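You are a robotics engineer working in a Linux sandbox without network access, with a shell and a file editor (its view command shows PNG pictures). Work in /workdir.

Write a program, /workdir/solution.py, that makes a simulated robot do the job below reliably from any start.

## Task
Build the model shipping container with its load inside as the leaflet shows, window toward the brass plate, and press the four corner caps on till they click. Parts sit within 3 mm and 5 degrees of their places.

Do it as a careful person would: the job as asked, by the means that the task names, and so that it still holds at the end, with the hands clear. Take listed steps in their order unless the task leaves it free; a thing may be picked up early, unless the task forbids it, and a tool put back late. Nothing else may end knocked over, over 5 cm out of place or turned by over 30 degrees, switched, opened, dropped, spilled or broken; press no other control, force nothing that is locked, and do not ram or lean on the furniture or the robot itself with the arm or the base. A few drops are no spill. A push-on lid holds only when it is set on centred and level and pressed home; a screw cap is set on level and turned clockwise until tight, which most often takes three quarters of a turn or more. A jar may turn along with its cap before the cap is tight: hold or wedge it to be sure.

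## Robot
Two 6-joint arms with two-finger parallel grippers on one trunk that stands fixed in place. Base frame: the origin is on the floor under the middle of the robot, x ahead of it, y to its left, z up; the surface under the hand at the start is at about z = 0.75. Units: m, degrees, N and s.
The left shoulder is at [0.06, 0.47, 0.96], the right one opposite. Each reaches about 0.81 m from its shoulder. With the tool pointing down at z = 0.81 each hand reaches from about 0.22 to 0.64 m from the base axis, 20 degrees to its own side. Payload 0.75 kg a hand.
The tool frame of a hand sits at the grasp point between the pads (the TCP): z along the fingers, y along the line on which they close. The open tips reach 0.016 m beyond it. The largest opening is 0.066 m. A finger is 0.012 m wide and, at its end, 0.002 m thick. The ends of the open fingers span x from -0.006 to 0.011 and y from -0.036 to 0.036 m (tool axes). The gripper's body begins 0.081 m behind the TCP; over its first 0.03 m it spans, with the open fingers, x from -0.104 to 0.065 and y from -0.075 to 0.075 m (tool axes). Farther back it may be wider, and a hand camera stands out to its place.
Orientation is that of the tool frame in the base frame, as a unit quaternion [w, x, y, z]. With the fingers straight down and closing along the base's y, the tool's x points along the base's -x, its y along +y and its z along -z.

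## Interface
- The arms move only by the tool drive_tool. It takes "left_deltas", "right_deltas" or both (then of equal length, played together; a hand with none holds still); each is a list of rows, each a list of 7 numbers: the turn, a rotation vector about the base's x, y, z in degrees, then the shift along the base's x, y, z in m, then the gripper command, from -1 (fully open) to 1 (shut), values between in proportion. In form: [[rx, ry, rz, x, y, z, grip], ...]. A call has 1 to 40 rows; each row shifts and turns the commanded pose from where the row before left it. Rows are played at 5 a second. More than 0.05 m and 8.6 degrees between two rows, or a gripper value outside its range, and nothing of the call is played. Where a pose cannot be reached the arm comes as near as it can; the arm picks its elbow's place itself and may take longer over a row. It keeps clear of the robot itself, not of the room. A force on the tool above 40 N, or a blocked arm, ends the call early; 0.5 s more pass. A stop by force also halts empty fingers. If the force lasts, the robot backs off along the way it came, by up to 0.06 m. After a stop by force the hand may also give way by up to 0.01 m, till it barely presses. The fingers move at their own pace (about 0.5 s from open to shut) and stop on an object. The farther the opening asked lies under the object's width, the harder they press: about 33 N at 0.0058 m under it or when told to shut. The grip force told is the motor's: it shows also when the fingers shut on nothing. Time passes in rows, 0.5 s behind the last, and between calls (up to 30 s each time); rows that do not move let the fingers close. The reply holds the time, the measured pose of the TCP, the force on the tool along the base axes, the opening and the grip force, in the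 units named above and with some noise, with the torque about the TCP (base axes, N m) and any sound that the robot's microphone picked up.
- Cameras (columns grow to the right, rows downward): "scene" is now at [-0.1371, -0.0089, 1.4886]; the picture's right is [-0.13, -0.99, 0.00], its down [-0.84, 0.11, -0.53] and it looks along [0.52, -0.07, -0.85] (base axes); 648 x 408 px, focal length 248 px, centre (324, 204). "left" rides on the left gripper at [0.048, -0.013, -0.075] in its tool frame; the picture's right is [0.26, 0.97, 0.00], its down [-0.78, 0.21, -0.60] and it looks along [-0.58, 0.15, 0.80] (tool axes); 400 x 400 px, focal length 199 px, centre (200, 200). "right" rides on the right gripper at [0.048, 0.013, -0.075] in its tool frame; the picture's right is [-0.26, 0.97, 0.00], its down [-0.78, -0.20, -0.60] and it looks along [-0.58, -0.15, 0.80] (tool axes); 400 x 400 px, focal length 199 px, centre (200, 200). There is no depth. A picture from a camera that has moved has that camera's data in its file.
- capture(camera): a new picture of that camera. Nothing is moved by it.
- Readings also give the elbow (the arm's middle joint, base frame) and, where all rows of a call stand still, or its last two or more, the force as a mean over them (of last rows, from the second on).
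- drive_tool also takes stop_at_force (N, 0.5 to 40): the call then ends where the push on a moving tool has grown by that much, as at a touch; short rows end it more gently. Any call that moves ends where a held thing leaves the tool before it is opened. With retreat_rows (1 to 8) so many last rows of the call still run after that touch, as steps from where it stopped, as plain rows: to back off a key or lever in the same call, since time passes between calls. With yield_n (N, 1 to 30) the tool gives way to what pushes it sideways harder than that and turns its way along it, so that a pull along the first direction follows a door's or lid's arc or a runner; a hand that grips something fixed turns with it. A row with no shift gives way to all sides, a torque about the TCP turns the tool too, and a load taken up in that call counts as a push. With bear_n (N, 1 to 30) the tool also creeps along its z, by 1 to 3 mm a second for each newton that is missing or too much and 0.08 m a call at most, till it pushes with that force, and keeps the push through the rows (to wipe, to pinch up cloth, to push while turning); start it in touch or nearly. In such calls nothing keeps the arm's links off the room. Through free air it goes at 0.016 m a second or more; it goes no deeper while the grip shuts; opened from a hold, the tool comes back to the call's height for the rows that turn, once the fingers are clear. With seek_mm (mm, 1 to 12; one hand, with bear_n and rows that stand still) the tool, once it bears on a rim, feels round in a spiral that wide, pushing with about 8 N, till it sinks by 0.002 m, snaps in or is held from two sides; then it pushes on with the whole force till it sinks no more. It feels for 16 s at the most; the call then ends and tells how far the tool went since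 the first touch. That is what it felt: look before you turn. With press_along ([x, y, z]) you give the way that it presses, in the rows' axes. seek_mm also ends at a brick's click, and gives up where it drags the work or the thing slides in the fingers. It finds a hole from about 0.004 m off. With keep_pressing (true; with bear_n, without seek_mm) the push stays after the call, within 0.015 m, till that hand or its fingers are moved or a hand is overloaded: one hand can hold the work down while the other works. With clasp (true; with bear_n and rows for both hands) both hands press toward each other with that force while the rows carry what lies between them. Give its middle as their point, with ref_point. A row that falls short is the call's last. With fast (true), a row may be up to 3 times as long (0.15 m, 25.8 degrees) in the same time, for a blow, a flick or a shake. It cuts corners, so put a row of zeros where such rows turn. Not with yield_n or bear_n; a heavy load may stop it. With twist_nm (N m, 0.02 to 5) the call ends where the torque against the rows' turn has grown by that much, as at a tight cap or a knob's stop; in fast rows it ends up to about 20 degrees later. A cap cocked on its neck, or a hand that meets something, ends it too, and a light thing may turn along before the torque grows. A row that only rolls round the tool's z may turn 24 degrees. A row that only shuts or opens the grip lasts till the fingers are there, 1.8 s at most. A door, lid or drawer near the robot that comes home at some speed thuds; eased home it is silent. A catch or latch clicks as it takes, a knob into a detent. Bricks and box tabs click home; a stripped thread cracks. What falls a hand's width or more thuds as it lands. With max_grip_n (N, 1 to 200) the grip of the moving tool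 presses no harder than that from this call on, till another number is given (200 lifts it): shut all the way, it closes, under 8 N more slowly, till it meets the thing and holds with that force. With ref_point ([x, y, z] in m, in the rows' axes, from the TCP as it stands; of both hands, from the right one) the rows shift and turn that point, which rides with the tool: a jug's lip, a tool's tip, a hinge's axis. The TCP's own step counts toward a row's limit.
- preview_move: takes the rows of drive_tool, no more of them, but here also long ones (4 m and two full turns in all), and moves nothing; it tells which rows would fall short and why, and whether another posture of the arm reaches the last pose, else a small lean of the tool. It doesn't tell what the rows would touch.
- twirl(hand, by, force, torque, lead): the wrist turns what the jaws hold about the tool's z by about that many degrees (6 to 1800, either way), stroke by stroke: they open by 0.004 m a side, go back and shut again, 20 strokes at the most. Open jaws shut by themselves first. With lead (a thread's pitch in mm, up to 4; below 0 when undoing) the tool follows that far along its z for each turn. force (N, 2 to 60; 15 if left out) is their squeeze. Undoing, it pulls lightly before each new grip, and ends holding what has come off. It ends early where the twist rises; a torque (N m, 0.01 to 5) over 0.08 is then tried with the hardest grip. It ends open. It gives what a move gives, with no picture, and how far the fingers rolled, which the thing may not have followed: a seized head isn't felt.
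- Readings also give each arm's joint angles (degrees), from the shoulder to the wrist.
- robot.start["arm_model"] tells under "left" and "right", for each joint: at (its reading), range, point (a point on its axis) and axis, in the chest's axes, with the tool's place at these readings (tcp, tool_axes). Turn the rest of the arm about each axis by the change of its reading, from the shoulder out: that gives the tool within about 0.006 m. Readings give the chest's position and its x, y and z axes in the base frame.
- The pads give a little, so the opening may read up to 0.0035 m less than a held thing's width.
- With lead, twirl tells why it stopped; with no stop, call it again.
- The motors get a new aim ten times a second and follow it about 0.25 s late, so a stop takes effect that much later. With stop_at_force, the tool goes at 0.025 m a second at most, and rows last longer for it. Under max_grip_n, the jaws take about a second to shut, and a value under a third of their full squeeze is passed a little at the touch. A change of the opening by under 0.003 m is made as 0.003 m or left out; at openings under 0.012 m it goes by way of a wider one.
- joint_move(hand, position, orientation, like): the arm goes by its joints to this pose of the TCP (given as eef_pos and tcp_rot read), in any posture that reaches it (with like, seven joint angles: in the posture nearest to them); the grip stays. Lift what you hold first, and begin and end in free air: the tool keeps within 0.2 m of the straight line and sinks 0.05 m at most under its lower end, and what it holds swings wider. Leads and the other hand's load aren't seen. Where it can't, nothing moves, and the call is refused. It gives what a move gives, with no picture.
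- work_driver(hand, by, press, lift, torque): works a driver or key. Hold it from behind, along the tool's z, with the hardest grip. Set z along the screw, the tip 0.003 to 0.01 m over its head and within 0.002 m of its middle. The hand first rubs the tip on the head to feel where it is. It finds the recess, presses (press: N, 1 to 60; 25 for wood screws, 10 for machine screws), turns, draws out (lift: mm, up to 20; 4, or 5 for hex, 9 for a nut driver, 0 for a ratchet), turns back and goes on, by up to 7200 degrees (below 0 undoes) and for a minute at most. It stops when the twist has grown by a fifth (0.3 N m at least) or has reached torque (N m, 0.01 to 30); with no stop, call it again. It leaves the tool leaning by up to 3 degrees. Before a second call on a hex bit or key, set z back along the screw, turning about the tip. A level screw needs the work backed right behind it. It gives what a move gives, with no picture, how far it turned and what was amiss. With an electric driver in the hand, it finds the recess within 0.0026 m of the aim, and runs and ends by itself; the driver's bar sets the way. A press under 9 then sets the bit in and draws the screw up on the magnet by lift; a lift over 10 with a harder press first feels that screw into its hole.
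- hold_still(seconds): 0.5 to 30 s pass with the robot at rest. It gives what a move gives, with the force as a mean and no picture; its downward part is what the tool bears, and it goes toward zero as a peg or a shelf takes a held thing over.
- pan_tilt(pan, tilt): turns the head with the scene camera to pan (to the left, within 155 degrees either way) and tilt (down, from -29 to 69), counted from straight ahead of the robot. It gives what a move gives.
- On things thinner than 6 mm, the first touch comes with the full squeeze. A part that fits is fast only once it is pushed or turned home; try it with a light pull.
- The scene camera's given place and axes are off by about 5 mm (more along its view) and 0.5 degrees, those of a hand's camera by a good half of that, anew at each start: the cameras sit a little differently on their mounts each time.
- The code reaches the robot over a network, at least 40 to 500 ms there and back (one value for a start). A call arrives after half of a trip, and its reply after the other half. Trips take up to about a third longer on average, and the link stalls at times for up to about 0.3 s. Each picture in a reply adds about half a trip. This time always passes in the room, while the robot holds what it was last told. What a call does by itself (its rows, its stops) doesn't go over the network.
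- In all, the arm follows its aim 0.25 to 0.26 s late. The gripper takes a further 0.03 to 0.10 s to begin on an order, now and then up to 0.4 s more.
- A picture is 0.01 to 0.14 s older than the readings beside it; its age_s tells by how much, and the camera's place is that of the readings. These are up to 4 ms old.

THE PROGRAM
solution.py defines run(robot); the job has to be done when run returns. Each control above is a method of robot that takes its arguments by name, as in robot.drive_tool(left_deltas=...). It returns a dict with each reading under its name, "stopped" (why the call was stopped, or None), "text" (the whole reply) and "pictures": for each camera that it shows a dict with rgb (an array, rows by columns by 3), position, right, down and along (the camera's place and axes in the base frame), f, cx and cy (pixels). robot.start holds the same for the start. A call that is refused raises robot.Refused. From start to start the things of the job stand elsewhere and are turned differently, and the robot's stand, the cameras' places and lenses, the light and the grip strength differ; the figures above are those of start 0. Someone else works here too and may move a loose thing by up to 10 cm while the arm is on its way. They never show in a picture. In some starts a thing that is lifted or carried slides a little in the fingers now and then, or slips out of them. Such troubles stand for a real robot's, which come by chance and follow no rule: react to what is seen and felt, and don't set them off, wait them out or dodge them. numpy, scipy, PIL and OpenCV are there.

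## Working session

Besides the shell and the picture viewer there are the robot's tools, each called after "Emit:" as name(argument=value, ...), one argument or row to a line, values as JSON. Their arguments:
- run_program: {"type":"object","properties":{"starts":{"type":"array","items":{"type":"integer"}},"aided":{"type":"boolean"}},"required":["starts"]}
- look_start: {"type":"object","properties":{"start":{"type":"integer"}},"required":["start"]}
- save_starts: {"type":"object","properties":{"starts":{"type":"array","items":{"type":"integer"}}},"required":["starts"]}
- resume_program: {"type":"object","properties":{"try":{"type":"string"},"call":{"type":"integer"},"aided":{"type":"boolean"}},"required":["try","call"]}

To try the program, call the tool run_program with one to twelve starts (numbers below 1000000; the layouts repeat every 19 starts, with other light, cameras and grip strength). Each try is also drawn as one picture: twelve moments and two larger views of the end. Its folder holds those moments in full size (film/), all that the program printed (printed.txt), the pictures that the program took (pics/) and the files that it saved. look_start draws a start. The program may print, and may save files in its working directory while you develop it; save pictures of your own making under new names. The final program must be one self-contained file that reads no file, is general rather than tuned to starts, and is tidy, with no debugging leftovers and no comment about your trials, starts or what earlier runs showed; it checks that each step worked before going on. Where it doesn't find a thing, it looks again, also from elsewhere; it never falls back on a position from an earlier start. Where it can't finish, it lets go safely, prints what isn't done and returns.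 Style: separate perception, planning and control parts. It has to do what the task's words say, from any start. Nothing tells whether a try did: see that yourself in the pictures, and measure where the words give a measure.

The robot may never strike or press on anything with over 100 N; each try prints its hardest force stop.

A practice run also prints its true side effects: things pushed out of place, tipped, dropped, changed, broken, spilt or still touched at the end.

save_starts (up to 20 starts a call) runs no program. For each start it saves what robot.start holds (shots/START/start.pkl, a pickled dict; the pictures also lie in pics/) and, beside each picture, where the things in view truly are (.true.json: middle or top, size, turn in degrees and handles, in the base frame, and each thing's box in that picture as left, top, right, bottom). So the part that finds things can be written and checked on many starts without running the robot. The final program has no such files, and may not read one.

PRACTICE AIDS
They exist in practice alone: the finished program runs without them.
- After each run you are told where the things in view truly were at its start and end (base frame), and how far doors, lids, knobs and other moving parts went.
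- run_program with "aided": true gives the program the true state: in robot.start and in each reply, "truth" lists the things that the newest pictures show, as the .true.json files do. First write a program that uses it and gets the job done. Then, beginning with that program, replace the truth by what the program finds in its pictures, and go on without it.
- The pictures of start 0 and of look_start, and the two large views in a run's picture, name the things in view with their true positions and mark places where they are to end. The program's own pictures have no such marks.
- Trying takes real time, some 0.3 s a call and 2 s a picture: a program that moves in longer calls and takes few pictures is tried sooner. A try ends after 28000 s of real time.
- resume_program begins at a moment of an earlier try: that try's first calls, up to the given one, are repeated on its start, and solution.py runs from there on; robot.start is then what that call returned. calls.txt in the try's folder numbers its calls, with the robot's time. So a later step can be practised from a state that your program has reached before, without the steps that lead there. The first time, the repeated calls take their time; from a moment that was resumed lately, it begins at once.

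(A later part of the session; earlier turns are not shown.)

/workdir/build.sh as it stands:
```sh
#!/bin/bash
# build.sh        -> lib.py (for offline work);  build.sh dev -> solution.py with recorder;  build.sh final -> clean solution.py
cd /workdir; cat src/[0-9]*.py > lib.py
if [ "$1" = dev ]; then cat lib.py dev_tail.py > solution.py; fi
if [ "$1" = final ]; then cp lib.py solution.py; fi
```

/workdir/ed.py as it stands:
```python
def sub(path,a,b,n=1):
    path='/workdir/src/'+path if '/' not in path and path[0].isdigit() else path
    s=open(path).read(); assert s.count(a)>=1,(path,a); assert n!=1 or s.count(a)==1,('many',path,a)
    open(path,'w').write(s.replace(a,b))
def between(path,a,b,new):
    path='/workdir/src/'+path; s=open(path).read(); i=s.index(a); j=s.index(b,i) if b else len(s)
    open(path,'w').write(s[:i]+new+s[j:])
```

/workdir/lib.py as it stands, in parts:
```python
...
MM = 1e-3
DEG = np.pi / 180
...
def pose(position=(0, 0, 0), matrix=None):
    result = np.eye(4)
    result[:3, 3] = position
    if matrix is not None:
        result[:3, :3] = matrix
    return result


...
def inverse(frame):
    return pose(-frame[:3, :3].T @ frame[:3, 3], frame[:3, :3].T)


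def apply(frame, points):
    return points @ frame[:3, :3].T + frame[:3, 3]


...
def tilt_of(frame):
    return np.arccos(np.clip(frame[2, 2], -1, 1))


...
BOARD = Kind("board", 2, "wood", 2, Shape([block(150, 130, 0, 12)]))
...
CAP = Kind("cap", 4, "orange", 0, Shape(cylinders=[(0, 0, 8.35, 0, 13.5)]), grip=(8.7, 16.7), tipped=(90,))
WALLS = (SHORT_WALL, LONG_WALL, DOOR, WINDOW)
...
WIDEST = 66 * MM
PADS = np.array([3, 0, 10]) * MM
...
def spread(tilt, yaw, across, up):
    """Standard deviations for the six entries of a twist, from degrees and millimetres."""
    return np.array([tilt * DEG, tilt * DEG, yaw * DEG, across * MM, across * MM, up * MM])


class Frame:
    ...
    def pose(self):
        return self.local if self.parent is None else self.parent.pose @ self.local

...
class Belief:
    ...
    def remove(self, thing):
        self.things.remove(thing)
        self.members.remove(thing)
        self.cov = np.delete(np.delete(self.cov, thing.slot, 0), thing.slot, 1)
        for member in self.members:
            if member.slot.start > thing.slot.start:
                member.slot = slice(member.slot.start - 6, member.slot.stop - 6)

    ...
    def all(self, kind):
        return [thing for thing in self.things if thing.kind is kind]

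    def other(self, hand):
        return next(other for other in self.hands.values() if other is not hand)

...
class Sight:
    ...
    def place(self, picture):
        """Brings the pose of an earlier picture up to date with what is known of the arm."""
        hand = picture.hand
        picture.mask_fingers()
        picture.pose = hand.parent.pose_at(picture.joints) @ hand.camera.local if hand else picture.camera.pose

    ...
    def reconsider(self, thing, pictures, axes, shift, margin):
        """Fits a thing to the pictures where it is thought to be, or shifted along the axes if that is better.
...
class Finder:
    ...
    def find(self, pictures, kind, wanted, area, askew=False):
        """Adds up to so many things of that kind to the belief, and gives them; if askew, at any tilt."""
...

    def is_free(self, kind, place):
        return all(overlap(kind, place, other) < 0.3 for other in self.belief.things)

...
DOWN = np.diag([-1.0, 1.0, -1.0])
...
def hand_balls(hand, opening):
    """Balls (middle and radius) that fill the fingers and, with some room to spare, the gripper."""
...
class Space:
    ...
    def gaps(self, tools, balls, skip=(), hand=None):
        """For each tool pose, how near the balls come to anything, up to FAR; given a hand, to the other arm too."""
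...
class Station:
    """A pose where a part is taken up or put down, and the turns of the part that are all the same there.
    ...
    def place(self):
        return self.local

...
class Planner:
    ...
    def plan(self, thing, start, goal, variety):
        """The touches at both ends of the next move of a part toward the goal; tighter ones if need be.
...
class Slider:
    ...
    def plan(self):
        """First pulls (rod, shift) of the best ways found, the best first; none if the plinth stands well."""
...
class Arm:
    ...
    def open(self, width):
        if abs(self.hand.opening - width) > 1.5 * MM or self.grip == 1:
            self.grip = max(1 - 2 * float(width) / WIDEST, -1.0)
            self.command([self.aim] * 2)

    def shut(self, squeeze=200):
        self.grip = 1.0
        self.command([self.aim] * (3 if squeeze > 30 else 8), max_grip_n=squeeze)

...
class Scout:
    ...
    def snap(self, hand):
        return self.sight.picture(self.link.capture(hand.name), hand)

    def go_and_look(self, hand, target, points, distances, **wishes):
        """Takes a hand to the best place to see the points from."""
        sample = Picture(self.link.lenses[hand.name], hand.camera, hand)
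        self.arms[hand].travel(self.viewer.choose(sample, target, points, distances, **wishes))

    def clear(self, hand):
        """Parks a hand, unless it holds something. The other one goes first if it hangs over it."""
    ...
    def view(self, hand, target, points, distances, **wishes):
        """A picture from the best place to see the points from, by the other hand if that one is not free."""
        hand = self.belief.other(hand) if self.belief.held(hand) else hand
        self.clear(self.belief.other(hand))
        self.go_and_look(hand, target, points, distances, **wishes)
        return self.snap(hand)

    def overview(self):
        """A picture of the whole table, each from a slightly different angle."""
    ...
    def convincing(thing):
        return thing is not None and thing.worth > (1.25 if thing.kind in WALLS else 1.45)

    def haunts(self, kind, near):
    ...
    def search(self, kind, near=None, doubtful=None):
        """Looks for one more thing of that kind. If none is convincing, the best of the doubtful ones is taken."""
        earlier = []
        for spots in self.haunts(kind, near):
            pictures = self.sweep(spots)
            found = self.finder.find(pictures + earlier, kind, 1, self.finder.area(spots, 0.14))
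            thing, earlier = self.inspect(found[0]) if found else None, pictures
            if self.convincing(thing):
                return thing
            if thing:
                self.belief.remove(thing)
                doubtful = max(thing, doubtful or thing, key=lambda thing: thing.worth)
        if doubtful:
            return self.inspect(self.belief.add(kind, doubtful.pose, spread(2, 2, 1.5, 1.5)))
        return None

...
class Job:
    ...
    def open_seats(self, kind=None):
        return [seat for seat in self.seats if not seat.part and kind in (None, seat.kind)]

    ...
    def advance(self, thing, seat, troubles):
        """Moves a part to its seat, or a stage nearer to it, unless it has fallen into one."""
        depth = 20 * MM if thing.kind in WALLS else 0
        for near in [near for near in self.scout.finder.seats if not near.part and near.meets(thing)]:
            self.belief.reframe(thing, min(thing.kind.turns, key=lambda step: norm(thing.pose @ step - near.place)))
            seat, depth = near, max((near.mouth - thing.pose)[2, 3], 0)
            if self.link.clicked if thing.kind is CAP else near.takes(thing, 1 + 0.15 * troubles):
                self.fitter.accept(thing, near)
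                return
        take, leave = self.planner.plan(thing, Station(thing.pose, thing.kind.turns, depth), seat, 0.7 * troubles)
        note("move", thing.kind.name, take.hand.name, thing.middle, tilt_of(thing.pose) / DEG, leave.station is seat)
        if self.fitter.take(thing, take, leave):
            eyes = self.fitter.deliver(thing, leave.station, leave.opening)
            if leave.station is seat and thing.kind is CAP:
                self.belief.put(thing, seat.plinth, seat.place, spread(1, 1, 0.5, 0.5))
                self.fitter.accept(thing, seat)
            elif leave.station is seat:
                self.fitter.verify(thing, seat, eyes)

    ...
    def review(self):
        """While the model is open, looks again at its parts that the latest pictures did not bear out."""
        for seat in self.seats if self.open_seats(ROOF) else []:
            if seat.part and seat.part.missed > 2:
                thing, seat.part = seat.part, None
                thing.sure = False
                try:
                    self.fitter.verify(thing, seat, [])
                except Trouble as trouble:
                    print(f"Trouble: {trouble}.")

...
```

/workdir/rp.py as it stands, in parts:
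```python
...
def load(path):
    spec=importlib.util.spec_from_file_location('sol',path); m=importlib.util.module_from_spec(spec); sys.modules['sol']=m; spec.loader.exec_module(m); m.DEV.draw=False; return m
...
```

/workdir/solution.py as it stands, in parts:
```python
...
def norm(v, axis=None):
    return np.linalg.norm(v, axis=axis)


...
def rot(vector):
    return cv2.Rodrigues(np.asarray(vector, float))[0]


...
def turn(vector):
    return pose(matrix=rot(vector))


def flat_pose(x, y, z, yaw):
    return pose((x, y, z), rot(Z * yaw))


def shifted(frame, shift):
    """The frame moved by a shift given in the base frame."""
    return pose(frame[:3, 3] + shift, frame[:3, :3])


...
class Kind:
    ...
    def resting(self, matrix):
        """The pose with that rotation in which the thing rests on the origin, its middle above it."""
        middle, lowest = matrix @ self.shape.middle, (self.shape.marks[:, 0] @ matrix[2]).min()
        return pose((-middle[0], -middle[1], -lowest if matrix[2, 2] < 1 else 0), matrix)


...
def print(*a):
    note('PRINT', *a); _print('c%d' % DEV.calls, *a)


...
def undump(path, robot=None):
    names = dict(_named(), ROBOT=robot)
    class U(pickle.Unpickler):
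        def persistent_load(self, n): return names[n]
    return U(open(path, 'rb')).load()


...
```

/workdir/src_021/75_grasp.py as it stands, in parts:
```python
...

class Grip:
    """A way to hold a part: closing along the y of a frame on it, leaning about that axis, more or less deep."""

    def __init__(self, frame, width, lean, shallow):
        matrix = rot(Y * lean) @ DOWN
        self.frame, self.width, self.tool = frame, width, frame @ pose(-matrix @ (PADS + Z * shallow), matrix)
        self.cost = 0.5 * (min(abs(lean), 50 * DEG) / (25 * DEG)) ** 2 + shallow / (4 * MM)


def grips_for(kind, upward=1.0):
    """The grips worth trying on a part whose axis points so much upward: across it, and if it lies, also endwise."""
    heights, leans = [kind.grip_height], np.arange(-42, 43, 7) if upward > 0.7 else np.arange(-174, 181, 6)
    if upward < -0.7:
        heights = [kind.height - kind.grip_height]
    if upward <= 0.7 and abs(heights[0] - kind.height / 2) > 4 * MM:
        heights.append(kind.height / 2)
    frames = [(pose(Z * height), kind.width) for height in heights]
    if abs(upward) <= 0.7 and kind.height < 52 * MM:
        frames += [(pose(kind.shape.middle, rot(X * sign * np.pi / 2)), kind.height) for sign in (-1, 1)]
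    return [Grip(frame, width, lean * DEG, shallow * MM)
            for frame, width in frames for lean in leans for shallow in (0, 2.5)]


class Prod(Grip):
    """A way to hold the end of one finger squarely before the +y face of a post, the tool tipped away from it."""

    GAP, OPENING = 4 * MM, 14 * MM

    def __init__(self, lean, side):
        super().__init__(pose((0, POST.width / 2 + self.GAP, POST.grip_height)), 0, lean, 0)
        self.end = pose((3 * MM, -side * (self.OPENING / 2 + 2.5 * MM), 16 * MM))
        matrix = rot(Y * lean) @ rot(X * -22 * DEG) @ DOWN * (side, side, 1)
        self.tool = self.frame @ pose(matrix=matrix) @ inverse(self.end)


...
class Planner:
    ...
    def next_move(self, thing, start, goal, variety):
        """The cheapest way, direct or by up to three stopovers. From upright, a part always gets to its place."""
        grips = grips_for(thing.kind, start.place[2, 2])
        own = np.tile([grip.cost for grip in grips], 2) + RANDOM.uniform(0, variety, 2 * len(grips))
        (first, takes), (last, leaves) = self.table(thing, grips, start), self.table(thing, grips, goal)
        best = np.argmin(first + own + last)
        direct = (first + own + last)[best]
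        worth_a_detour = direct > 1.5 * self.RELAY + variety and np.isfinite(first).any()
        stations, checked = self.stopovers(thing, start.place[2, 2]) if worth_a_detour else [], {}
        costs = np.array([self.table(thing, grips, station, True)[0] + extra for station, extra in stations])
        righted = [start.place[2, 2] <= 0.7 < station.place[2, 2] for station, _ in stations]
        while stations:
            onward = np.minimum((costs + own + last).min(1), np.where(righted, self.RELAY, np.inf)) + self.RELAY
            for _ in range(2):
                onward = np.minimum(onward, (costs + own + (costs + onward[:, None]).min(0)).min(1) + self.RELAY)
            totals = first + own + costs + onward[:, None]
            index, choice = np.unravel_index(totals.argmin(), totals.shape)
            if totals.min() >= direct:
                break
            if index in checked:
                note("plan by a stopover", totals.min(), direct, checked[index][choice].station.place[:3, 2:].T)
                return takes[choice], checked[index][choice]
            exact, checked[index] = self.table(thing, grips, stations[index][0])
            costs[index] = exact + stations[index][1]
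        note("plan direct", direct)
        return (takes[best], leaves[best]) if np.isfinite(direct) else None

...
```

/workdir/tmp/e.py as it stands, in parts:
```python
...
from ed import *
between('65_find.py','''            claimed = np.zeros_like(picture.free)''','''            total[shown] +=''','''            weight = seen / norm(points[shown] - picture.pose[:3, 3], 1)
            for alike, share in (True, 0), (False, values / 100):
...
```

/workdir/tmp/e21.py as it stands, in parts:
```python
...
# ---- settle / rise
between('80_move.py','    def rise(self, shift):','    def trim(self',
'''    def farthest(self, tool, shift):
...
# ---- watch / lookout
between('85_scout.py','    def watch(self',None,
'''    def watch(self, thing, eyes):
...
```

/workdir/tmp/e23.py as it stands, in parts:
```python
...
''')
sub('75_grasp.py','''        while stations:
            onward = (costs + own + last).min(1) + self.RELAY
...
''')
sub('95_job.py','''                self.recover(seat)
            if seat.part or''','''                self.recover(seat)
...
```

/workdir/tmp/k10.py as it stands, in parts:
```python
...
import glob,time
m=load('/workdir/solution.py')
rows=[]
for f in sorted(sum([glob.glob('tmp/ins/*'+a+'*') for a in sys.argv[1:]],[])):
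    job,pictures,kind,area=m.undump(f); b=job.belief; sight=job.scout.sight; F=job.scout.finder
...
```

```bash
cd /workdir; cat src/70_space.py; cat dev_tail.py; ls tmp/ins | wc -l; ls tmp/ins | tr '\n' ' '
```

```text
# ======================================================================================
# Planning: free space and paths
# ======================================================================================

DOWN = np.diag([-1.0, 1.0, -1.0])
STAND = Fixture(Shape([block(250, 700, 830, 925, -70, 0)]), np.eye(4))
LEAFLET = Shape([block(60, 220, 0, 250, 280, 0)])


def hand_balls(hand, opening):
    """Balls (middle and radius) that fill the fingers and, with some room to spare, the gripper."""
    side, balls = hand.parent.chain.side, []
    for z in (15, 11, 6, 0, -7, -15, -25, -36, -48, -62):
        low, high, thickness = (np.interp(-z, -FINGER[:, 0], FINGER[:, column]) for column in (1, 2, 3))
        radius = thickness / 2
        balls += [(x, sign * (opening / 2 / MM + radius), z, radius)
                  for x in np.linspace(low + 0.8 * radius, high - 0.8 * radius, 3) for sign in (-1, 1)]
    balls += [(2, y, -97, 25) for y in np.linspace(-58, 58, 7)]
    balls += [(0, 0, z, 45) for z in (-135, -175, -215)]
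    balls += [(55, -15 * side, -84, 19), (45, 0, -105, 24), (-45, 0, -115, 24)]
    balls += [ball for sign in (-1, 1) for ball in ((-80, 8 * sign, -108, 27), (-96, 15 * sign, -93, 13))]
    return np.array(balls) * MM


def load_balls(thing):
    """Balls that fill a held thing's box, in the tool's frame."""
    low, high = thing.shape.low, thing.shape.high
    radius = np.clip((high - low).min() / 2, 6 * MM, 10 * MM)
    axes = [np.linspace(a + min(radius, (b - a) / 2) * 0.7, b - min(radius, (b - a) / 2) * 0.7,
                        int((b - a) / (1.8 * radius)) + 2) for a, b in zip(low, high)]
    points = apply(thing.local, np.array(list(itertools.product(*axes))))
    return np.c_[points, np.full(len(points), radius)]


def lowest_points(tools, balls):
    return (tools[:, 2, :3] @ balls[:, :3].T + tools[:, 2, 3:] - balls[:, 3]).min(1)


def strain(joints, slack=0):
    """A cost that grows as joints near their limits or the arm is stretched; infinite beyond the slack."""
    room = (np.minimum(joints - JOINT_RANGE[0], JOINT_RANGE[1] - joints) + slack) / DEG
    cost = (np.maximum(1 - room / 14, 0) ** 2).sum(-1) + 1.5 * np.maximum(1 - room[..., 2] / 26, 0) ** 2
    return np.where((room > 0).all(-1), cost, np.inf)


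class Space:
    """Where a hand can go. A load is carried low; an empty hand keeps above any thing that may have been moved."""

    FAR = 30 * MM
    TALLEST = 135 * MM

    def __init__(self, belief):
        self.belief, self.zones = belief, [STAND]

    def gaps(self, tools, balls, skip=(), hand=None):
        """For each tool pose, how near the balls come to anything, up to FAR; given a hand, to the other arm too."""
        if len(tools) > 600:
            return np.concatenate([self.gaps(some, balls, skip, hand) for some in np.array_split(tools, 2)])
        points = np.einsum("nij,bj->nbi", tools[:, :3, :3], balls[:, :3]) + tools[:, None, :3, 3]
        gaps = np.minimum(points[..., 2] - balls[:, 3] - TABLE, self.FAR)
        extent = (norm(balls[:, :3], 1) + balls[:, 3]).max() + self.FAR
        for body in self.belief.bodies(hand) + self.zones:
            if body in skip or (hand and body is self.belief.held(hand)):
                continue
            back, solid = inverse(body.pose), body.solid
            near = np.flatnonzero(norm(apply(back, tools[:, :3, 3]) - solid.middle, 1) < solid.radius + extent)
            local = apply(back, points[near])
            outside = np.maximum(solid.low - local, local - solid.high).max(2)
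            rows, columns = np.nonzero(outside - balls[:, 3] < gaps[near])
            gaps[near[rows], columns] = np.minimum(gaps[near[rows], columns],
                                                   solid.distance(local[rows, columns]) - balls[columns, 3])
        return gaps.min(1)

    def balls(self, hand):
        loads = [load_balls(thing) for thing in self.belief.things if thing.parent is hand]
        return np.vstack([hand_balls(hand, hand.opening)] + loads)

    @staticmethod
    def raised(hand, joints, rise):
        """The joints with the tool so much higher, drawn in toward the shoulder as far as that needs."""
        tool = shifted(hand.pose_at(joints), Z * rise)
        inward = unit((hand.parent.chain.shoulder - tool[:3, 3]) * (1, 1, 0))
        options = hand.joints_for(np.array([shifted(tool, inward * step) for step in np.arange(0, 0.15, 0.005)]))
        return options[np.argmax(options[:, 2] >= min(joints[2], 36 * DEG))]

    def ways(self, hand, goal):
        """Lists of joint angles that lead to the goal: first the lowest and plainest, then some that back off."""
        start, balls = hand.parent.joints, self.balls(hand)
        ends = np.array([hand.pose_at(joints) for joints in (start, goal)])
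        safe = TABLE + self.TALLEST + (ends[:, 2, 3] - lowest_points(ends, balls)).max()
        far = norm((ends[1] - ends[0])[:2, 3]) > 40 * MM and not self.belief.held(hand)
        lowest = max(ends[:, 2, 3].min(), safe * far)
        levels = np.unique([lowest, *(max(lowest, ends[:, 2, 3].max()) + np.array([0, 25, 50, 80, 120, 160]) * MM)])
        aside = Y * hand.parent.chain.side * 70 * MM
        backs = [[joints] + [hand.joints_for(shifted(end, step)) for step in (-60 * MM * end[:3, 2], aside)]
                 for joints, end in zip((start, goal), ends)]
        for last, first in itertools.product(backs[1], backs[0]):
            for level in levels:
                rises = [(joints, level - hand.pose_at(joints)[2, 3]) for joints in (first, last)]
                lifts = [self.raised(hand, joints, rise) if rise > 5 * MM else joints for joints, rise in rises]
                yield np.array([start, first, *lifts, last, goal])

    def route(self, hand, goal):
        """Joint angles between which the arm can go straight from where it is to the goal."""
        balls, best = self.balls(hand), (-np.inf, None)
        for stops in self.ways(hand, goal):
            if np.isfinite(strain(stops[norm(stops - stops[0], 1) > 0], 4 * DEG)).all():
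                path = np.vstack([np.linspace(a, b, int(np.abs(b - a) @ (50, 50, 40, 20, 20, 10)) + 2)
                                  for a, b in zip(stops, stops[1:])])
                tools = np.array([hand.pose_at(joints) for joints in path])
                gaps = self.gaps(tools, balls, hand=hand)
                gone = np.r_[0, np.cumsum(norm(np.diff(tools[:, :3, 3], axis=0), 1))]
                needed = np.minimum(gaps[0] + 0.15 * gone, gaps[-1] + 0.15 * (gone[-1] - gone)).clip(max=20 * MM)
                if gaps.min() > min(gaps[0], gaps[-1], 4 * MM) - 2 * MM:
                    best = max(best, ((gaps - needed).min(), stops[1:]), key=lambda item: item[0])
            if best[0] > -2 * MM:
                break
        if best[1] is None:
            raise Trouble("the way is not free")
        return best[1]


class Viewer:
    """Chooses where to hold a hand's camera."""

    def __init__(self, space):
        self.space, self.belief = space, space.belief
        tilts = [np.eye(3)] + [rot(rot(Z * angle)[:, 0] * tilt * DEG)
                               for tilt in (20, 38, 55) for angle in np.arange(8) * np.pi / 4]
        self.turns = np.array([pose(matrix=tilt @ rot(Z * angle) @ DOWN)
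                               for tilt in tilts for angle in np.arange(12) * np.pi / 6])

    def choose(self, sample, target, points, distances, earlier=(), facing=None, near=None, high=False):
        """The joints that best show the points, with the target at one of the distances ahead of the fingers.

        The sample is a picture of the hand's camera. A view is worth less the more it is like an earlier
        picture, the less it looks along the directions given as facing, and the farther the joints are from
        those given as near, or else from where they are. If high, the hand keeps above parts that are not known.
        """
        hand, balls = sample.hand, self.space.balls(sample.hand)
        tools = np.vstack([pose(target) @ self.turns @ pose((0.29 * distance - 26 * MM, 0, -distance))
                           for distance in distances])
        joints = hand.joints_for(tools)
        near, weights = (hand.parent.joints, (1, 1, 1, 0.7, 0.7, 0.5)) if near is None else (near, (0, 0, 0, 2, 0, 3))
        costs = 0.15 * strain(joints) + 0.1 * np.abs(joints - near) @ weights
        apart = (tools - self.belief.other(hand).pose)[:, 1] @ (0, 0, -WRIST_TO_TOOL, 1) * hand.parent.chain.side
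        fit = np.isfinite(costs) & (apart > 0.12) & (lowest_points(tools, balls) > TABLE + high * 155 * MM)
        tools, joints, costs = tools[fit], joints[fit], costs[fit]
        cameras = tools @ hand.camera.local
        rays = points - cameras[:, None, :3, 3]
        pixels = np.int32(sample.pixels(np.einsum("nji,npj->npi", cameras[:, :3, :3], rays))).clip(0, sample.size - 1)
        lengths = norm(rays, 2)
        worth = shrunk(sample.free, 15)[pixels[..., 1], pixels[..., 0]] * ((0.1 + min(distances)) / lengths).clip(max=1)
        if facing is not None:
            worth = worth * (0.25 + norm(rays @ np.transpose(facing), 2) / lengths)
        for picture in earlier:
            before = points - picture.pose[:3, 3]
            alike = np.exp(((rays * before).sum(2) / lengths / norm(before, 1) - 1) / 0.12)
            worth = worth * (1 - picture.shows(points) * (0.35 + 0.5 * alike))
        order = np.argsort(costs - worth.mean(1) / worth.mean(1).max(initial=1e-6))[:600]
        order = order[self.space.gaps(tools[order], balls, hand=hand) > 28 * MM][:40]
        if not len(order):
            raise Trouble("there is no place to look from")
        for body in self.belief.bodies(hand):
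            back = inverse(body.pose)
            if norm(apply(back, target) - body.shape.middle) < 0.2 + body.shape.radius:
                for index, eye in zip(order, apply(back, cameras[order, :3, 3])):
                    worth[index] *= ~body.solid.hides(eye, apply(back, points), -1.5 * MM)
        worth = worth[order].mean(1)
        return joints[order[np.argmin(costs[order] - worth / max(worth.max(), 1e-6))]]


# ---------------------------------------------------------------- development recorder (not in the final program)
import os, pickle, time, sys, traceback, types
cv2.setNumThreads(1)
RESUME = None
STOP_AFTER = None
DEV = types.SimpleNamespace(calls=0, pics=0, clock=0.0, log=None, stream=None, snaps=0, job=None, draw=True)
_G = globals()


def _fmt(v):
    if isinstance(v, np.ndarray):
        return np.array2string(v, precision=3 if np.abs(v).max(initial=0) < 0.8 else 2, suppress_small=True, max_line_width=300).replace('\n', '')
    if isinstance(v, (float, np.floating)):
        return '%.3f' % v
    return str(v)


def note(*items):
    if DEV.log:
        DEV.log.write('c%d p%d t%.0f  ' % (DEV.calls, DEV.pics, DEV.clock) + ' '.join(map(_fmt, items)) + '\n'); DEV.log.flush()


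_print = print
def print(*a):
    note('PRINT', *a); _print('c%d' % DEV.calls, *a)


def _named():
    out = {}
    for n, v in _G.items():
        if isinstance(v, (Kind, Shape, Fixture)) or (isinstance(v, type) and v.__module__ == Kind.__module__):
            out[n] = v
        if isinstance(v, Kind):
            for a in ('shape', 'solid', 'rack'):
                if hasattr(v, a): out[n + '.' + a] = getattr(v, a)
    return out


def dump(obj, path):
    ids = {id(v): n for n, v in _named().items()}
    class P(pickle.Pickler):
        def persistent_id(self, o):
            if isinstance(o, Recorder): return 'ROBOT'
            return ids.get(id(o))
    with open(path, 'wb') as f: P(f).dump(obj)


def undump(path, robot=None):
    names = dict(_named(), ROBOT=robot)
    class U(pickle.Unpickler):
        def persistent_load(self, n): return names[n]
    return U(open(path, 'rb')).load()


class Recorder:
    def __init__(self, robot):
        self.robot, self.Refused, self.start = robot, robot.Refused, robot.start
    def __getattr__(self, control):
        def call(**kw):
            DEV.calls += 1
            try: r = getattr(self.robot, control)(**kw)
            except self.Refused as e:
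                note('REFUSED', control, str(e)[:300]); raise
            DEV.clock = r.get('clock', DEV.clock)
            slim = {k: v for k, v in r.items() if k not in ('pictures', 'truth')}
            slim['pictures'] = {n: dict(p, rgb=cv2.imencode('.png', np.asarray(p['rgb'], np.uint8))[1]) for n, p in (r.get('pictures') or {}).items()}
            DEV.pics += len(slim['pictures'])
            if DEV.stream: pickle.dump((DEV.calls, control, kw, slim, r.get('truth')), DEV.stream); DEV.stream.flush()
            odd = [l for l in r['text'].splitlines() if not l.startswith(('left_', 'right_', 'clock', 'chest', 'head')) and control != 'capture']
            odd = [l for l in odd if 'joints allow' not in l and 'stops so far' not in l]
            odd = [l for l in odd if l not in DEV.__dict__.setdefault('seen', {}) or any(w in l.lower() for w in ('click', 'thud', 'sound', 'stop', 'heard'))]
            for l in odd: DEV.seen[l] = 1
            if odd or r.get('stopped'): note('REPLY', control, r.get('stopped'), ' | '.join(odd)[:400])
            return r
        return call


def overlay(pic, traces, k=2):
    im = cv2.resize((255 * (pic.rgb / 255.) ** .7).astype(np.uint8), None, fx=k, fy=k, interpolation=cv2.INTER_CUBIC)
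    for t in traces:
        t.locate()
        ok = np.abs(t.offsets) < .8 if hasattr(t, 'offsets') else np.ones(len(t.points), bool)
        for (x, y), o in zip((t.pixels + .5) * k - .5, ok):
            cv2.circle(im, (int(x * 16 + .5), int(y * 16 + .5)), 14, (255, 0, 255) if o and t.fit > .45 else (255, 0, 0) if t.fit > .45 else (255, 255, 0), -1, cv2.LINE_AA, 4)
    return im


_observe, _picture = Sight.observe, Sight.picture
def picture(self, data, hand=None):
    p = _picture(self, data, hand); p.number = DEV.pics; p.drawn = {}
    return p
def observe(self, pic, things=None):
    done = _observe(self, pic, things)
    if getattr(pic, 'number', -9) >= DEV.pics - 1:
        note('  saw', pic.hand.name[0] if pic.hand else 's', ' '.join('%s%s:%.2f/%d' % (t.kind.name[:5], '*' if isinstance(t.parent, Hand) else '', tr.fit, len(tr.points)) for t, tr in done.items() if len(done) < 3 or tr.fit < .6 or t.kind is PLINTH or t.parent), len(done))
        pic.drawn.update(done)
        if DEV.draw:
            os.makedirs('ov', exist_ok=True)
            cv2.imwrite('ov/%03d.jpg' % pic.number, overlay(pic, [tr for t, tr in pic.drawn.items() if t in self.belief.things])[..., ::-1], [1, 88])
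    return done
Sight.observe, Sight.picture = observe, picture


def snapshot(job):
    os.makedirs('snap', exist_ok=True)
    dump((job, DEV.calls, DEV.pics, RANDOM.bit_generator.state), 'snap/%04d.pkl' % DEV.calls)
    __import__('ctypes').CDLL('libc.so.6').malloc_trim(0)
    note('SNAP', DEV.calls, 'cpu', time.process_time())


_fill, _prepare = Job.fill, Job.prepare
def fill(self, seat):
    snapshot(self); note('=== FILL', seat.kind.name, seat.local[:3, 3], 'plinth', state_of(seat.plinth)[0])
    if STOP_AFTER is not None and sum(bool(s.part) for st in self.steps for s in st) >= STOP_AFTER: raise Trouble('dev stop')
    _fill(self, seat)
def prepare(self):
    _prepare(self)
    for h in self.belief.hands.values():
        note('calib', h.name, h.parent.errors[:6] / DEG, h.parent.errors[6:] / MM, 'mount', twist_between(CAMERA_MOUNT[h.name], h.camera.local) / spread(1, 1, 1, 1), 'sd', np.sqrt(np.diag(self.belief.cov)[h.camera.slot]) / spread(1, 1, 1, 1))
Job.fill, Job.prepare = fill, prepare


def run(robot):
    DEV.log, DEV.stream = open('log.txt', 'w'), open('stream.pkl', 'wb')
    robot = Recorder(robot)
    pickle.dump((0, 'start', {}, {k: v for k, v in robot.start.items()}, None), DEV.stream)
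    try:
        if RESUME:
            job, DEV.calls, DEV.pics, RANDOM.bit_generator.state = undump(RESUME, robot)
            if not hasattr(job.scout, 'usual'): job.scout.usual = {h: 0.85 for h in job.arms}
        else:
            job = Job(robot)
        DEV.job = job
        try:
            if not RESUME: job.prepare()
            job.build()
        except Trouble as trouble:
            print(f"Giving up: {trouble}.")
        job.finish()
    except Exception:
        print(traceback.format_exc()[-1500:])
    _print('calls', DEV.calls, 'pics', DEV.pics, 'clock', DEV.clock, 'cpu %.0f' % time.process_time())
37
021_52_0137_pal.pkl 021_52_0537_doo.pkl 021_52_0661_cap.pkl 021_52_0680_cap.pkl 021_52_0686_cap.pkl 021_52_0692_cap.pkl 021_53_0253_bin.pkl 021_53_0665_cap.pkl 021_53_0671_cap.pkl 021_53_0702_cap.pkl 021_53_1010_cap.pkl 021_54_0062_cap.pkl 021_54_0104_cap.pkl 021_54_0124_cap.pkl 021_54_0144_cap.pkl 021_54_0448_pos.pkl 021_54_0502_pos.pkl 021_54_0805_cap.pkl 021_54_0814_cap.pkl 021_54_0826_cap.pkl 021_54_0844_cap.pkl 021_54_0860_cap.pkl 021_54_0872_cap.pkl 021_56_0291_dru.pkl 021_56_0735_cap.pkl 021_57_0129_pal.pkl 021_57_0135_pal.pkl 021_57_0186_pal.pkl 021_57_0796_cap.pkl 021_58_0168_pal.pkl 021_59_0142_pal.pkl 021_59_0368_pos.pkl 021_60_0935_cap.pkl 021_61_0218_dru.pkl 021_62_0145_pal.pkl 021_62_0232_dru.pkl 021_62_0726_cap.pkl 
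```

```bash
cd /workdir; for d in runs/021_start*; do echo -n "$(basename $d): "; grep "found cap" $d/log.txt | head -4 | awk '{printf "%.2f(%s) ", $6+$7, $NF}'; echo; done; cat ed.py; sed -n 1,75p src/78_slide.py
```

```text
021_start52: 1.83(0.015) 1.76(0.018) 1.65(179.979) 1.67(90.021) 
021_start53: 1.96(0.011) 1.96(0.026) 1.76(90.067) 1.72(89.960) 
021_start54: 1.80(0.014) 1.80(179.991) 1.69(0.004) 1.46(89.955) 
021_start55: 1.94(0.012) 1.91(0.006) 1.84(0.022) 1.71(0.002) 
021_start56: 2.00(0.029) 1.87(0.031) 1.52(0.029) 1.53(40.464) 
021_start57: 2.02(0.006) 1.90(0.017) 1.83(89.973) 1.69(0.039) 
021_start58: 2.12(0.007) 1.94(0.010) 1.94(0.010) 1.85(0.011) 
021_start59: 2.07(0.030) 2.00(0.014) 1.99(0.034) 1.91(0.013) 
021_start60: 2.01(0.009) 1.94(0.007) 1.85(0.010) 1.49(0.050) 
021_start61: 1.88(0.011) 1.86(0.011) 1.73(0.003) 1.68(0.002) 
021_start62: 2.02(0.013) 1.99(0.016) 1.93(179.999) 1.93(0.015) 
021_start63: 1.99(0.012) 1.91(0.038) 1.74(0.012) 1.55(90.041) 
def sub(path,a,b,n=1):
    path='/workdir/src/'+path if '/' not in path and path[0].isdigit() else path
    s=open(path).read(); assert s.count(a)>=1,(path,a); assert n!=1 or s.count(a)==1,('many',path,a)
    open(path,'w').write(s.replace(a,b))
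def between(path,a,b,new):
    path='/workdir/src/'+path; s=open(path).read(); i=s.index(a); j=s.index(b,i) if b else len(s)
    open(path,'w').write(s[:i]+new+s[j:])


# ======================================================================================
# Planning: the leaflet, and where the plinth has to stand for it
# ======================================================================================

class Seat(Station):
    """A station on the plinth for one part, in millimetres and degrees."""

    def __init__(self, plinth, kind, x, y, z, depth, play=(0.9, 0.9), yaw=0, guides=()):
        place = flat_pose(x * MM, y * MM, z * MM, yaw * DEG)
        super().__init__(place, kind.turns, depth * MM, np.array(play) * MM, guides)
        self.plinth, self.kind, self.part = plinth, kind, None

    @property
    def home(self):
        return self.plinth.pose @ self.local

    @property
    def place(self):
        """Where the part has to go, given where its guides have come to stand."""
        place, guides = self.local, [guide for guide in self.guides if guide.part]
        if len(guides) == len(self.guides) == 1:
            below = guides[0].part.local
            place = flat_pose(*below[:2, 3], place[2, 3], yaw_of(below))
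        elif len(guides) == 2:
            first, second = (apply(guide.part.local, Z * POST.height + 7 * MM * np.round(
                unit((self.local - guide.local)[:3, 3]) * 0.7)) for guide in guides)
            along = (second - first) * np.sign((second - first) @ place[:3, 0])
            place = flat_pose(*(first + second)[:2] / 2, place[2, 3], np.arctan2(along[1], along[0]))
        return self.plinth.pose @ place

    def meets(self, part):
        """Whether the part is of this seat's kind, and stands in it or at its mouth."""
        offset = part.middle - apply(self.place, part.shape.middle)
        return (part.kind is self.kind and tilt_of(part.pose) < 25 * DEG and norm(offset[:2]) < 10 * MM
                and -5 * MM < offset[2] < self.depth + 5 * MM)

    def takes(self, part, slack=1.0):
        """Whether the part sits here, well within what the task allows. Along a wall, the posts see to that."""
        error = twist_between(self.home, part.pose) * (1, 1, bool(self.kind.folds), self.kind not in WALLS, 1, 1)
        rise = (apply(inverse(self.home) @ part.pose, part.shape.corners) - part.shape.corners)[:, 2].max()
        note("seat", self.kind.name, error / spread(1, 1, 1, 1), rise / MM)
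        turned = norm(error[:2] if self.kind is POST else error[:3])
        return turned < slack * 4.2 * DEG and max(norm(error[3:]), rise) < slack * 2.7 * MM


def leaflet(plinth):
    """The steps of the leaflet. The plinth's x runs toward the door, and its -y toward the brass plate."""
    seat = functools.partial(Seat, plinth)
    pallets = [seat(PALLET, x, 0, 17.7, 5) for x in (-64, 0, 64)]
    load = [seat(kind, x, 0, 28.7, 5, guides=[pallet])
            for kind, x, pallet in zip((BIN, MARBLE, DRUM), (-64, 0, 64), pallets)]
    posts = [seat(POST, x, y, 22.7, 99) for x, y in RODS]

    def wall(kind, first, second):
        x, y = np.mean([RODS[first], RODS[second]], 0)
        return seat(kind, x, y, 22.7, 85, (1.1, 0.7), 90 if x else 0, [posts[first], posts[second]])

    return [pallets, load, [seat(BIN, -64, 0, 57.7, 4, guides=load[:1])], posts,
            [wall(SHORT_WALL, 0, 1), wall(LONG_WALL, 1, 3)], [wall(WINDOW, 0, 2), wall(DOOR, 2, 3)],
            [seat(ROOF, 0, 0, 108.2, 13.5)], [seat(CAP, x, y, 111.7, 10) for x, y in RODS]]


def state_of(plinth):
    return np.array([[*plinth.pose[:2, 3], yaw_of(plinth.pose)]])


def effort(side, seat, states):
    """Roughly what it costs that arm to reach over the seat, for each (x, y, yaw) of the plinth."""
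    count, leans = seat.kind.folds or 8, np.arange(0, 43, 7) * DEG
    turns = np.exp(1j * (states[:, 2:] + yaw_of(seat.local) + np.arange(count) * 2 * np.pi / count))
    shoulder = Chain(side).shoulder
    spots = (states[:, :2] - shoulder[:2]) @ (1, 1j) + np.exp(1j * states[:, 2]) * (seat.local[:2, 3] @ (1, 1j))
    flat = np.abs(spots[:, None, None] + 0.21 * turns[..., None] * np.sin(leans)).min(1)
```

```bash
cd /workdir; cat > tmp/e1.py <<'EOF'
import sys; sys.path.insert(0,'/workdir')
from ed import *
sub('85_scout.py','''        return thing is not None and thing.worth > (1.25 if thing.kind in WALLS else 1.45)
''','''        return thing is not None and thing.worth > (1.25 if thing.kind in WALLS else 1.62 if thing.kind is CAP else 1.45)
''')
sub('85_scout.py','''        self.belief.remove(thing)
        for found in self.finder.find(pictures, kind, 1,''','''        self.belief.remove(thing)
        self.finder.follow_boards(pictures)
        for found in self.finder.find(pictures, kind, 1,''')
sub('65_find.py','''    def is_free(self, kind, place):''','''    def follow_boards(self, pictures):
        """Fits the boards anew, as they lie loose."""
        for picture in pictures:
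            self.sight.place(picture)
        for board in self.belief.all(BOARD) if pictures else []:
            self.sight.reconsider(board, pictures, board.pose, (spread(0, 2, 10, 0), spread(0.03, 0.5, 1.5, 0.3)), 0.03)

    def is_free(self, kind, place):''')
sub('95_job.py','''        take, leave = self.planner.plan(''','''        thing.sure = False
        take, leave = self.planner.plan(''')
sub('85_scout.py','''        self.clear(self.belief.other(hand))
        self.go_and_look(hand, target, points, distances, **wishes)
        return self.snap(hand)
''','''        self.clear(self.belief.other(hand))
        self.arms[hand].open_wide()
        self.go_and_look(hand, target, points, distances, **wishes)
        return self.snap(hand)
''')
sub('80_move.py','''    def shut(self, squeeze=200):''','''    def open_wide(self):
        """Takes the fingers out of the camera's view, if they are empty and have the room."""
        if self.grip < 1 and self.space.gaps(self.hand.pose[None], hand_balls(self.hand, WIDEST), hand=self.hand) > 10 * MM:
            self.open(WIDEST)

    def shut(self, squeeze=200):''')
EOF
python3 tmp/e1.py; ./build.sh dev; python3 lint.py lib.py
cat > tmp/k11.py <<'EOF'
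import sys; sys.path.insert(0,'/workdir')
from rp import *
import glob,time
m=load('/workdir/solution.py')
for f in sorted(sum([glob.glob('tmp/ins/*'+a+'*') for a in sys.argv[1:]],[])):
    job,pictures,kind,area=m.undump(f); b=job.belief
    job.scout.finder.follow_boards(pictures)
    found=job.scout.finder.find(pictures,kind,1,area,True)
    print(f[8:-4],[(round(x.worth,2),(x.middle*1e3).round(1).tolist(),round(np.degrees(m.tilt_of(x.pose)),1)) for x in found],end=' ')
    if not found or not job.steps: print(); continue
    thing=found[0]
    for bd in b.all(m.BOARD):
        l=m.apply(m.inverse(bd.pose),thing.middle); e=np.abs(l[:2])-m.BOARD.shape.high[:2]
        if e.max()<0.05: print('edge',(e*1e3).round(1),'axis',(m.inverse(bd.pose)@thing.pose)[:3,2].round(2),end=' ')
    seat=job.open_seats(kind)[0]; t0=time.time()
    try:
        take,leave=job.planner.plan(thing,m.Station(thing.pose,thing.kind.turns,0),seat,0)
        tool=take.tool(thing.pose)
        gap=job.planner.space.gaps(tool[None],m.hand_balls(take.hand,take.opening),[thing])[0]
        print(take.hand.name,'w%.1f open %.0f gap %.1f'%(take.grip.width*1e3,take.opening*1e3,gap*1e3),'tool z',tool[:3,2].round(2),'->',leave.station.place[:3,2].round(2),leave.station is seat,'%.0fs'%(time.time()-t0),flush=True)
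    except m.Trouble as t: print(t,flush=True)
EOF
python3 tmp/k11.py 56_0735 53_0702 54_08 53_1010 60_0935 52_06 57_0796 62_0726
```

```text
unused ['run']
unknown attrs ['Refused', 'T', 'append', 'astype', 'clip', 'copy', 'get', 'items', 'max', 'mean', 'min', 'pop', 'setdefault', 'sum', 'tolist']
021_52_0661_cap [] 
021_52_0680_cap [(np.float64(2.06), [344.8, -451.3, 758.5], np.float64(89.9))] right w16.7 open 31 gap 2.2 tool z [-0.22 -0.71 -0.67] -> [0. 0. 1.] True 2s
021_52_0686_cap [(np.float64(2.06), [411.1, -417.2, 757.1], np.float64(180.0))] right w16.7 open 31 gap 3.2 tool z [-0.67 -0.02 -0.74] -> [ 0.5  -0.87  0.  ] False 7s
021_52_0692_cap [(np.float64(2.02), [362.1, -397.8, 758.5], np.float64(89.9))] edge [-54.1  33.8] axis [ 0.06  1.   -0.  ] right w16.7 open 31 gap 2.6 tool z [ 0.04  0.67 -0.74] -> [0. 0. 1.] True 2s
021_53_0702_cap [(np.float64(1.94), [312.1, -298.4, 758.4], np.float64(89.9))] edge [ 14.8 -79.1] axis [1.   0.02 0.  ] right w16.7 open 31 gap 4.7 tool z [-0. -0. -1.] -> [-0.87  0.5   0.  ] False 7s
021_53_1010_cap [(np.float64(2.06), [305.7, -522.4, 758.1], np.float64(90.0))] edge [19.7 43. ] axis [-0.28 -0.96 -0.  ] right w16.7 open 31 gap 2.4 tool z [-0.17 -0.56 -0.81] -> [ 0. -0.  1.] True 1s
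021_54_0805_cap [(np.float64(2.08), [332.3, -451.0, 757.0], np.float64(180.0))] edge [-3.  32.1] axis [ 0. -0. -1.] right w16.7 open 31 gap 3.1 tool z [-0.67  0.07 -0.74] -> [ 0.5  -0.87  0.  ] False 6s
021_54_0814_cap [(np.float64(1.87), [319.0, -326.3, 756.7], np.float64(0.0))] edge [ 13.7 -92.8] axis [-0.  0.  1.] right w16.7 open 31 gap 5.1 tool z [ 0.  0. -1.] -> [ 0. -0.  1.] True 1s
021_54_0826_cap [(np.float64(2.01), [319.1, -326.0, 756.7], np.float64(0.0))] edge [ 13.5 -92.1] axis [-0.  0.  1.] right w16.7 open 31 gap 5.0 tool z [-0.  0. -1.] -> [ 0. -0.  1.] True 1s
021_54_0844_cap [(np.float64(1.91), [318.9, -326.0, 757.0], np.float64(0.0))] edge [ 13.8 -92.8] axis [-0.  0.  1.] right w16.7 open 31 gap 5.0 tool z [ 0.  0. -1.] -> [ 0. -0.  1.] True 1s
021_54_0860_cap [(np.float64(1.91), [319.1, -326.4, 756.5], np.float64(0.0))] edge [ 13.4 -92.9] axis [-0.  0.  1.] right w16.7 open 31 gap 4.9 tool z [-0.  0. -1.] -> [ 0. -0.  1.] True 1s
021_54_0872_cap [(np.float64(1.95), [319.2, -326.3, 756.6], np.float64(0.0))] edge [ 13.4 -92.7] axis [-0.  0.  1.] right w16.7 open 31 gap 4.9 tool z [-0.  0. -1.] -> [ 0. -0.  1.] True 1s
021_56_0735_cap [(np.float64(1.78), [272.7, -377.2, 758.2], np.float64(90.0))] edge [  13.2 -107. ] axis [-1.   -0.01  0.  ] right w16.7 open 31 gap 4.2 tool z [-0.1  -0.   -0.99] -> [ 0.5  -0.87  0.  ] False 7s
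021_57_0796_cap [(np.float64(1.86), [315.0, -411.5, 758.1], np.float64(89.9))] edge [ 15.4 -73.3] axis [-1.    0.03  0.  ] right w16.7 open 31 gap 4.4 tool z [-0.  0. -1.] -> [-0.87  0.5   0.  ] False 6s
021_60_0935_cap [(np.float64(2.09), [541.6, -212.9, 758.2], np.float64(90.0))] right w16.7 open 31 gap 4.6 tool z [ 0.  0. -1.] -> [0.87 0.5  0.  ] False 6s
021_62_0726_cap [(np.float64(2.13), [413.6, -279.5, 756.9], np.float64(180.0))] edge [-131.8   36.7] axis [-0. -0. -1.] right w16.7 open 31 gap 2.7 tool z [ 0.53 -0.4  -0.74] -> [ 0.5  -0.87  0.  ] False 7s
```

```bash
cd /workdir; cat > tmp/k12.py <<'EOF'
import sys; sys.path.insert(0,'/workdir')
from rp import *
import glob,time
m=load('/workdir/solution.py')
f=glob.glob('tmp/ins/*56_0735*')[0]
job,pictures,kind,area=m.undump(f); b=job.belief
job.scout.finder.follow_boards(pictures)
thing=job.scout.finder.find(pictures,kind,1,area,True)[0]
bd=min(b.all(m.BOARD),key=lambda x:np.linalg.norm(x.middle-thing.middle))
l=m.apply(m.inverse(bd.pose),thing.middle); sg=np.sign(l[0])
seat=job.open_seats(kind)[0]
for tilt,yaw in [(0,0),(180,0),(90,0),(90,180),(90,20),(90,45),(90,70),(90,90),(90,135)]:
  for extra in (0,):
    p=m.flat_pose(0,l[1],0,np.radians(yaw))@kind.resting(m.rot(m.Y*np.radians(tilt)))
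    reach=(-sg*m.apply(p,kind.shape.marks[:,0])[:,0]).max()
    p=m.shifted(p,m.X*sg*(0.150+reach+extra*1e-3))
    thing.local=bd.pose@p
    if tilt==90: thing.local=thing.local@m.turn(m.Z*np.arctan2(-thing.pose[2,1],-thing.pose[2,0]))
    t0=time.time(); print(tilt,yaw,'reach %.1f'%(reach*1e3),end=' ')
    try:
        take,leave=job.planner.plan(thing,m.Station(thing.pose,thing.kind.turns,0),seat,0)
        tool=take.tool(thing.pose)
        gap=job.planner.space.gaps(tool[None],m.hand_balls(take.hand,take.opening),[thing])[0]
        print(take.hand.name,'w%.1f open %.0f gap %.1f'%(take.grip.width*1e3,take.opening*1e3,gap*1e3),'tool z',tool[:3,2].round(2),'y',tool[:3,1].round(2),'->',leave.station.place[:3,2].round(2),leave.station is seat,'%.0fs'%(time.time()-t0),flush=True)
    except m.Trouble as t: print(t,flush=True)
EOF
python3 tmp/k12.py; grep -n "^PADS\|^FINGER" -A2 src/*.py
```

```text
0 0 reach 8.3 right w16.7 open 31 gap 1.9 tool z [ 0. -0. -1.] y [ 0.  1. -0.] -> [-0.  0.  1.] True 1s
180 0 reach 8.4 right w16.7 open 31 gap 1.2 tool z [-0.1  -0.   -0.99] y [ 0.  1. -0.] -> [ 0.  0. -1.] False 6s
90 0 reach 6.8 no grip brings the cap to its place
90 180 reach 6.8 right w16.7 open 31 gap 2.0 tool z [ 0. -0. -1.] y [0. 1. 0.] -> [-0.5  -0.87  0.  ] False 6s
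90 20 reach 9.2 no grip brings the cap to its place
90 45 reach 10.7 no grip brings the cap to its place
90 70 reach 10.1 right w13.5 open 20 gap -0.1 tool z [-0.1   0.04 -0.99] y [ 0.35  0.94 -0.  ] -> [-0.5   0.87  0.  ] False 9s
90 90 reach 8.3 right w13.5 open 28 gap 1.8 tool z [-0. -0. -1.] y [ 0.  1. -0.] -> [-0.5   0.87  0.  ] False 6s
90 135 reach 10.7 no grip brings the cap to its place
src/30_arm.py:13:PADS = np.array([3, 0, 10]) * MM
src/30_arm.py-14-# Sections through a finger along the tool's z: height, span in x and thickness, in millimetres.
src/30_arm.py:15:FINGER = np.array([(16, -2, 8.5, 2), (-10, -8, 14, 8), (-44, -15, 23, 17), (-56, -17, 31, 20), (-72, -18, 28, 20)])
src/30_arm.py-16-
src/30_arm.py-17-
```

```bash
cd /workdir; cat > tmp/e2.py <<'EOF'
import sys; sys.path.insert(0,'/workdir')
from ed import *
between('75_grasp.py','class Grip:','class Prod(Grip)','''class Grip:
    """A way to hold a part: closing along the y of a frame on it, leaning about that axis.

    The frame lies between the middles of the pads, or aside from them, or nearer to the tips by what is shallow.
    """

    def __init__(self, frame, width, lean, shallow=0.0, aside=0.0):
        matrix = rot(Y * lean) @ DOWN
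        self.frame, self.width = frame, width
        self.tool = frame @ pose(-matrix @ (PADS + (aside, 0, shallow)), matrix)
        self.cost = 0.5 * (min(abs(lean), 50 * DEG) / (25 * DEG)) ** 2 + (shallow + abs(aside)) / (4 * MM)


def grips_for(kind, upward, cramped):
    """The grips worth trying on a part whose axis points so much upward: across it, and if it lies, also endwise."""
    heights, leans = [kind.grip_height], np.arange(-42, 43, 7) if upward > 0.7 else np.arange(-174, 181, 6)
    if upward < -0.7:
        heights = [kind.height - kind.grip_height]
    if upward <= 0.7 and abs(heights[0] - kind.height / 2) > 4 * MM:
        heights.append(kind.height / 2)
    frames = [(pose(Z * height), kind.width) for height in heights]
    if abs(upward) <= 0.7 and kind.height < 52 * MM:
        frames += [(pose(kind.shape.middle, rot(X * sign * np.pi / 2)), kind.height) for sign in (-1, 1)]
    offsets = [(0, 0), (2.5, 0)] + [(1, -4.5), (1, 4.5), (10, 0)] * cramped
    return [Grip(frame, width, lean * DEG, shallow * MM, aside * MM)
            for frame, width in frames for lean in leans for shallow, aside in offsets]


''')
sub('75_grasp.py','POST.grip_height)), 0, lean, 0)','POST.grip_height)), 0, lean)')
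sub('75_grasp.py','grips = grips_for(thing.kind, start.place[2, 2])','grips = grips_for(thing.kind, start.place[2, 2], self.least_gap < 0)')
EOF
python3 tmp/e2.py; grep -n "grips_for\|Grip(" src/*.py
```

```text
src/75_grasp.py:20:def grips_for(kind, upward, cramped):
src/75_grasp.py:31:    return [Grip(frame, width, lean * DEG, shallow * MM, aside * MM)
src/75_grasp.py:178:        grips = grips_for(thing.kind, start.place[2, 2], self.least_gap < 0)
src/78_slide.py:197:        grips = [Grip(pose(Z * ROD.grip_height), ROD.width, lean * DEG, 0) for lean in range(-35, 36, 7)]
```

```bash
cd /workdir; sed -i 's/ROD.width, lean \* DEG, 0) for lean/ROD.width, lean * DEG) for lean/' src/78_slide.py; ./build.sh dev; sed -i "s/'tool z',tool/'off',(m.apply(m.inverse(take.grip.tool),take.grip.frame[:3,3])*1e3-[3,0,10]).round(1),'tool z',tool/" tmp/k12.py; /usr/bin/time -v python3 tmp/k12.py 2>&1 | grep -v "^\s" ; 
```

```text
bash: line 380: /usr/bin/time: No such file or directory
```

```bash
cd /workdir; echo "import resource; print('peak MB', resource.getrusage(resource.RUSAGE_SELF).ru_maxrss/1024)" >> tmp/k12.py; python3 tmp/k12.py 2>&1
```

```text
0 0 reach 8.3 right w16.7 open 31 gap 1.9 off [0.  0.  2.5] tool z [ 0. -0. -1.] y [ 0.  1. -0.] -> [-0.  0.  1.] True 1s
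180 0 reach 8.4 right w16.7 open 31 gap 1.2 off [0.  0.  2.5] tool z [-0.1  -0.   -0.99] y [ 0.  1. -0.] -> [ 0.  0. -1.] False 7s
90 0 reach 6.8 right w16.7 open 31 gap 1.3 off [-4.5  0.   1. ] tool z [-0.1   0.   -0.99] y [0. 1. 0.] -> [ 0.87 -0.5   0.  ] False 17s
90 180 reach 6.8 right w16.7 open 31 gap 2.0 off [0.  0.  2.5] tool z [ 0. -0. -1.] y [0. 1. 0.] -> [-0.5  -0.87  0.  ] False 6s
90 20 reach 9.2 right w16.7 open 31 gap -0.3 off [-0.  0. 10.] tool z [-0.48 -0.4  -0.78] y [-0.33  0.91 -0.26] -> [-0.  0.  1.] True 16s
90 45 reach 10.7 right w16.7 open 31 gap 0.2 off [ 0.  0. 10.] tool z [-0.34 -0.61 -0.72] y [-0.68  0.69 -0.26] -> [-0.  0.  1.] True 15s
90 70 reach 10.1 right w16.7 open 31 gap 0.2 off [ 0.  0. 10.] tool z [-0.05 -0.69 -0.72] y [-0.91  0.33 -0.26] -> [-0.  0.  1.] True 15s
90 90 reach 8.3 right w13.5 open 28 gap 1.8 off [0.  0.  2.5] tool z [-0. -0. -1.] y [ 0.  1. -0.] -> [-0.5   0.87  0.  ] False 5s
90 135 reach 10.7 right w16.7 open 23 gap 0.7 off [-0.  0. 10.] tool z [ 0.21 -0.74 -0.64] y [ 0.62  0.61 -0.5 ] -> [-0.  0.  1.] True 13s
peak MB 146.8203125
```

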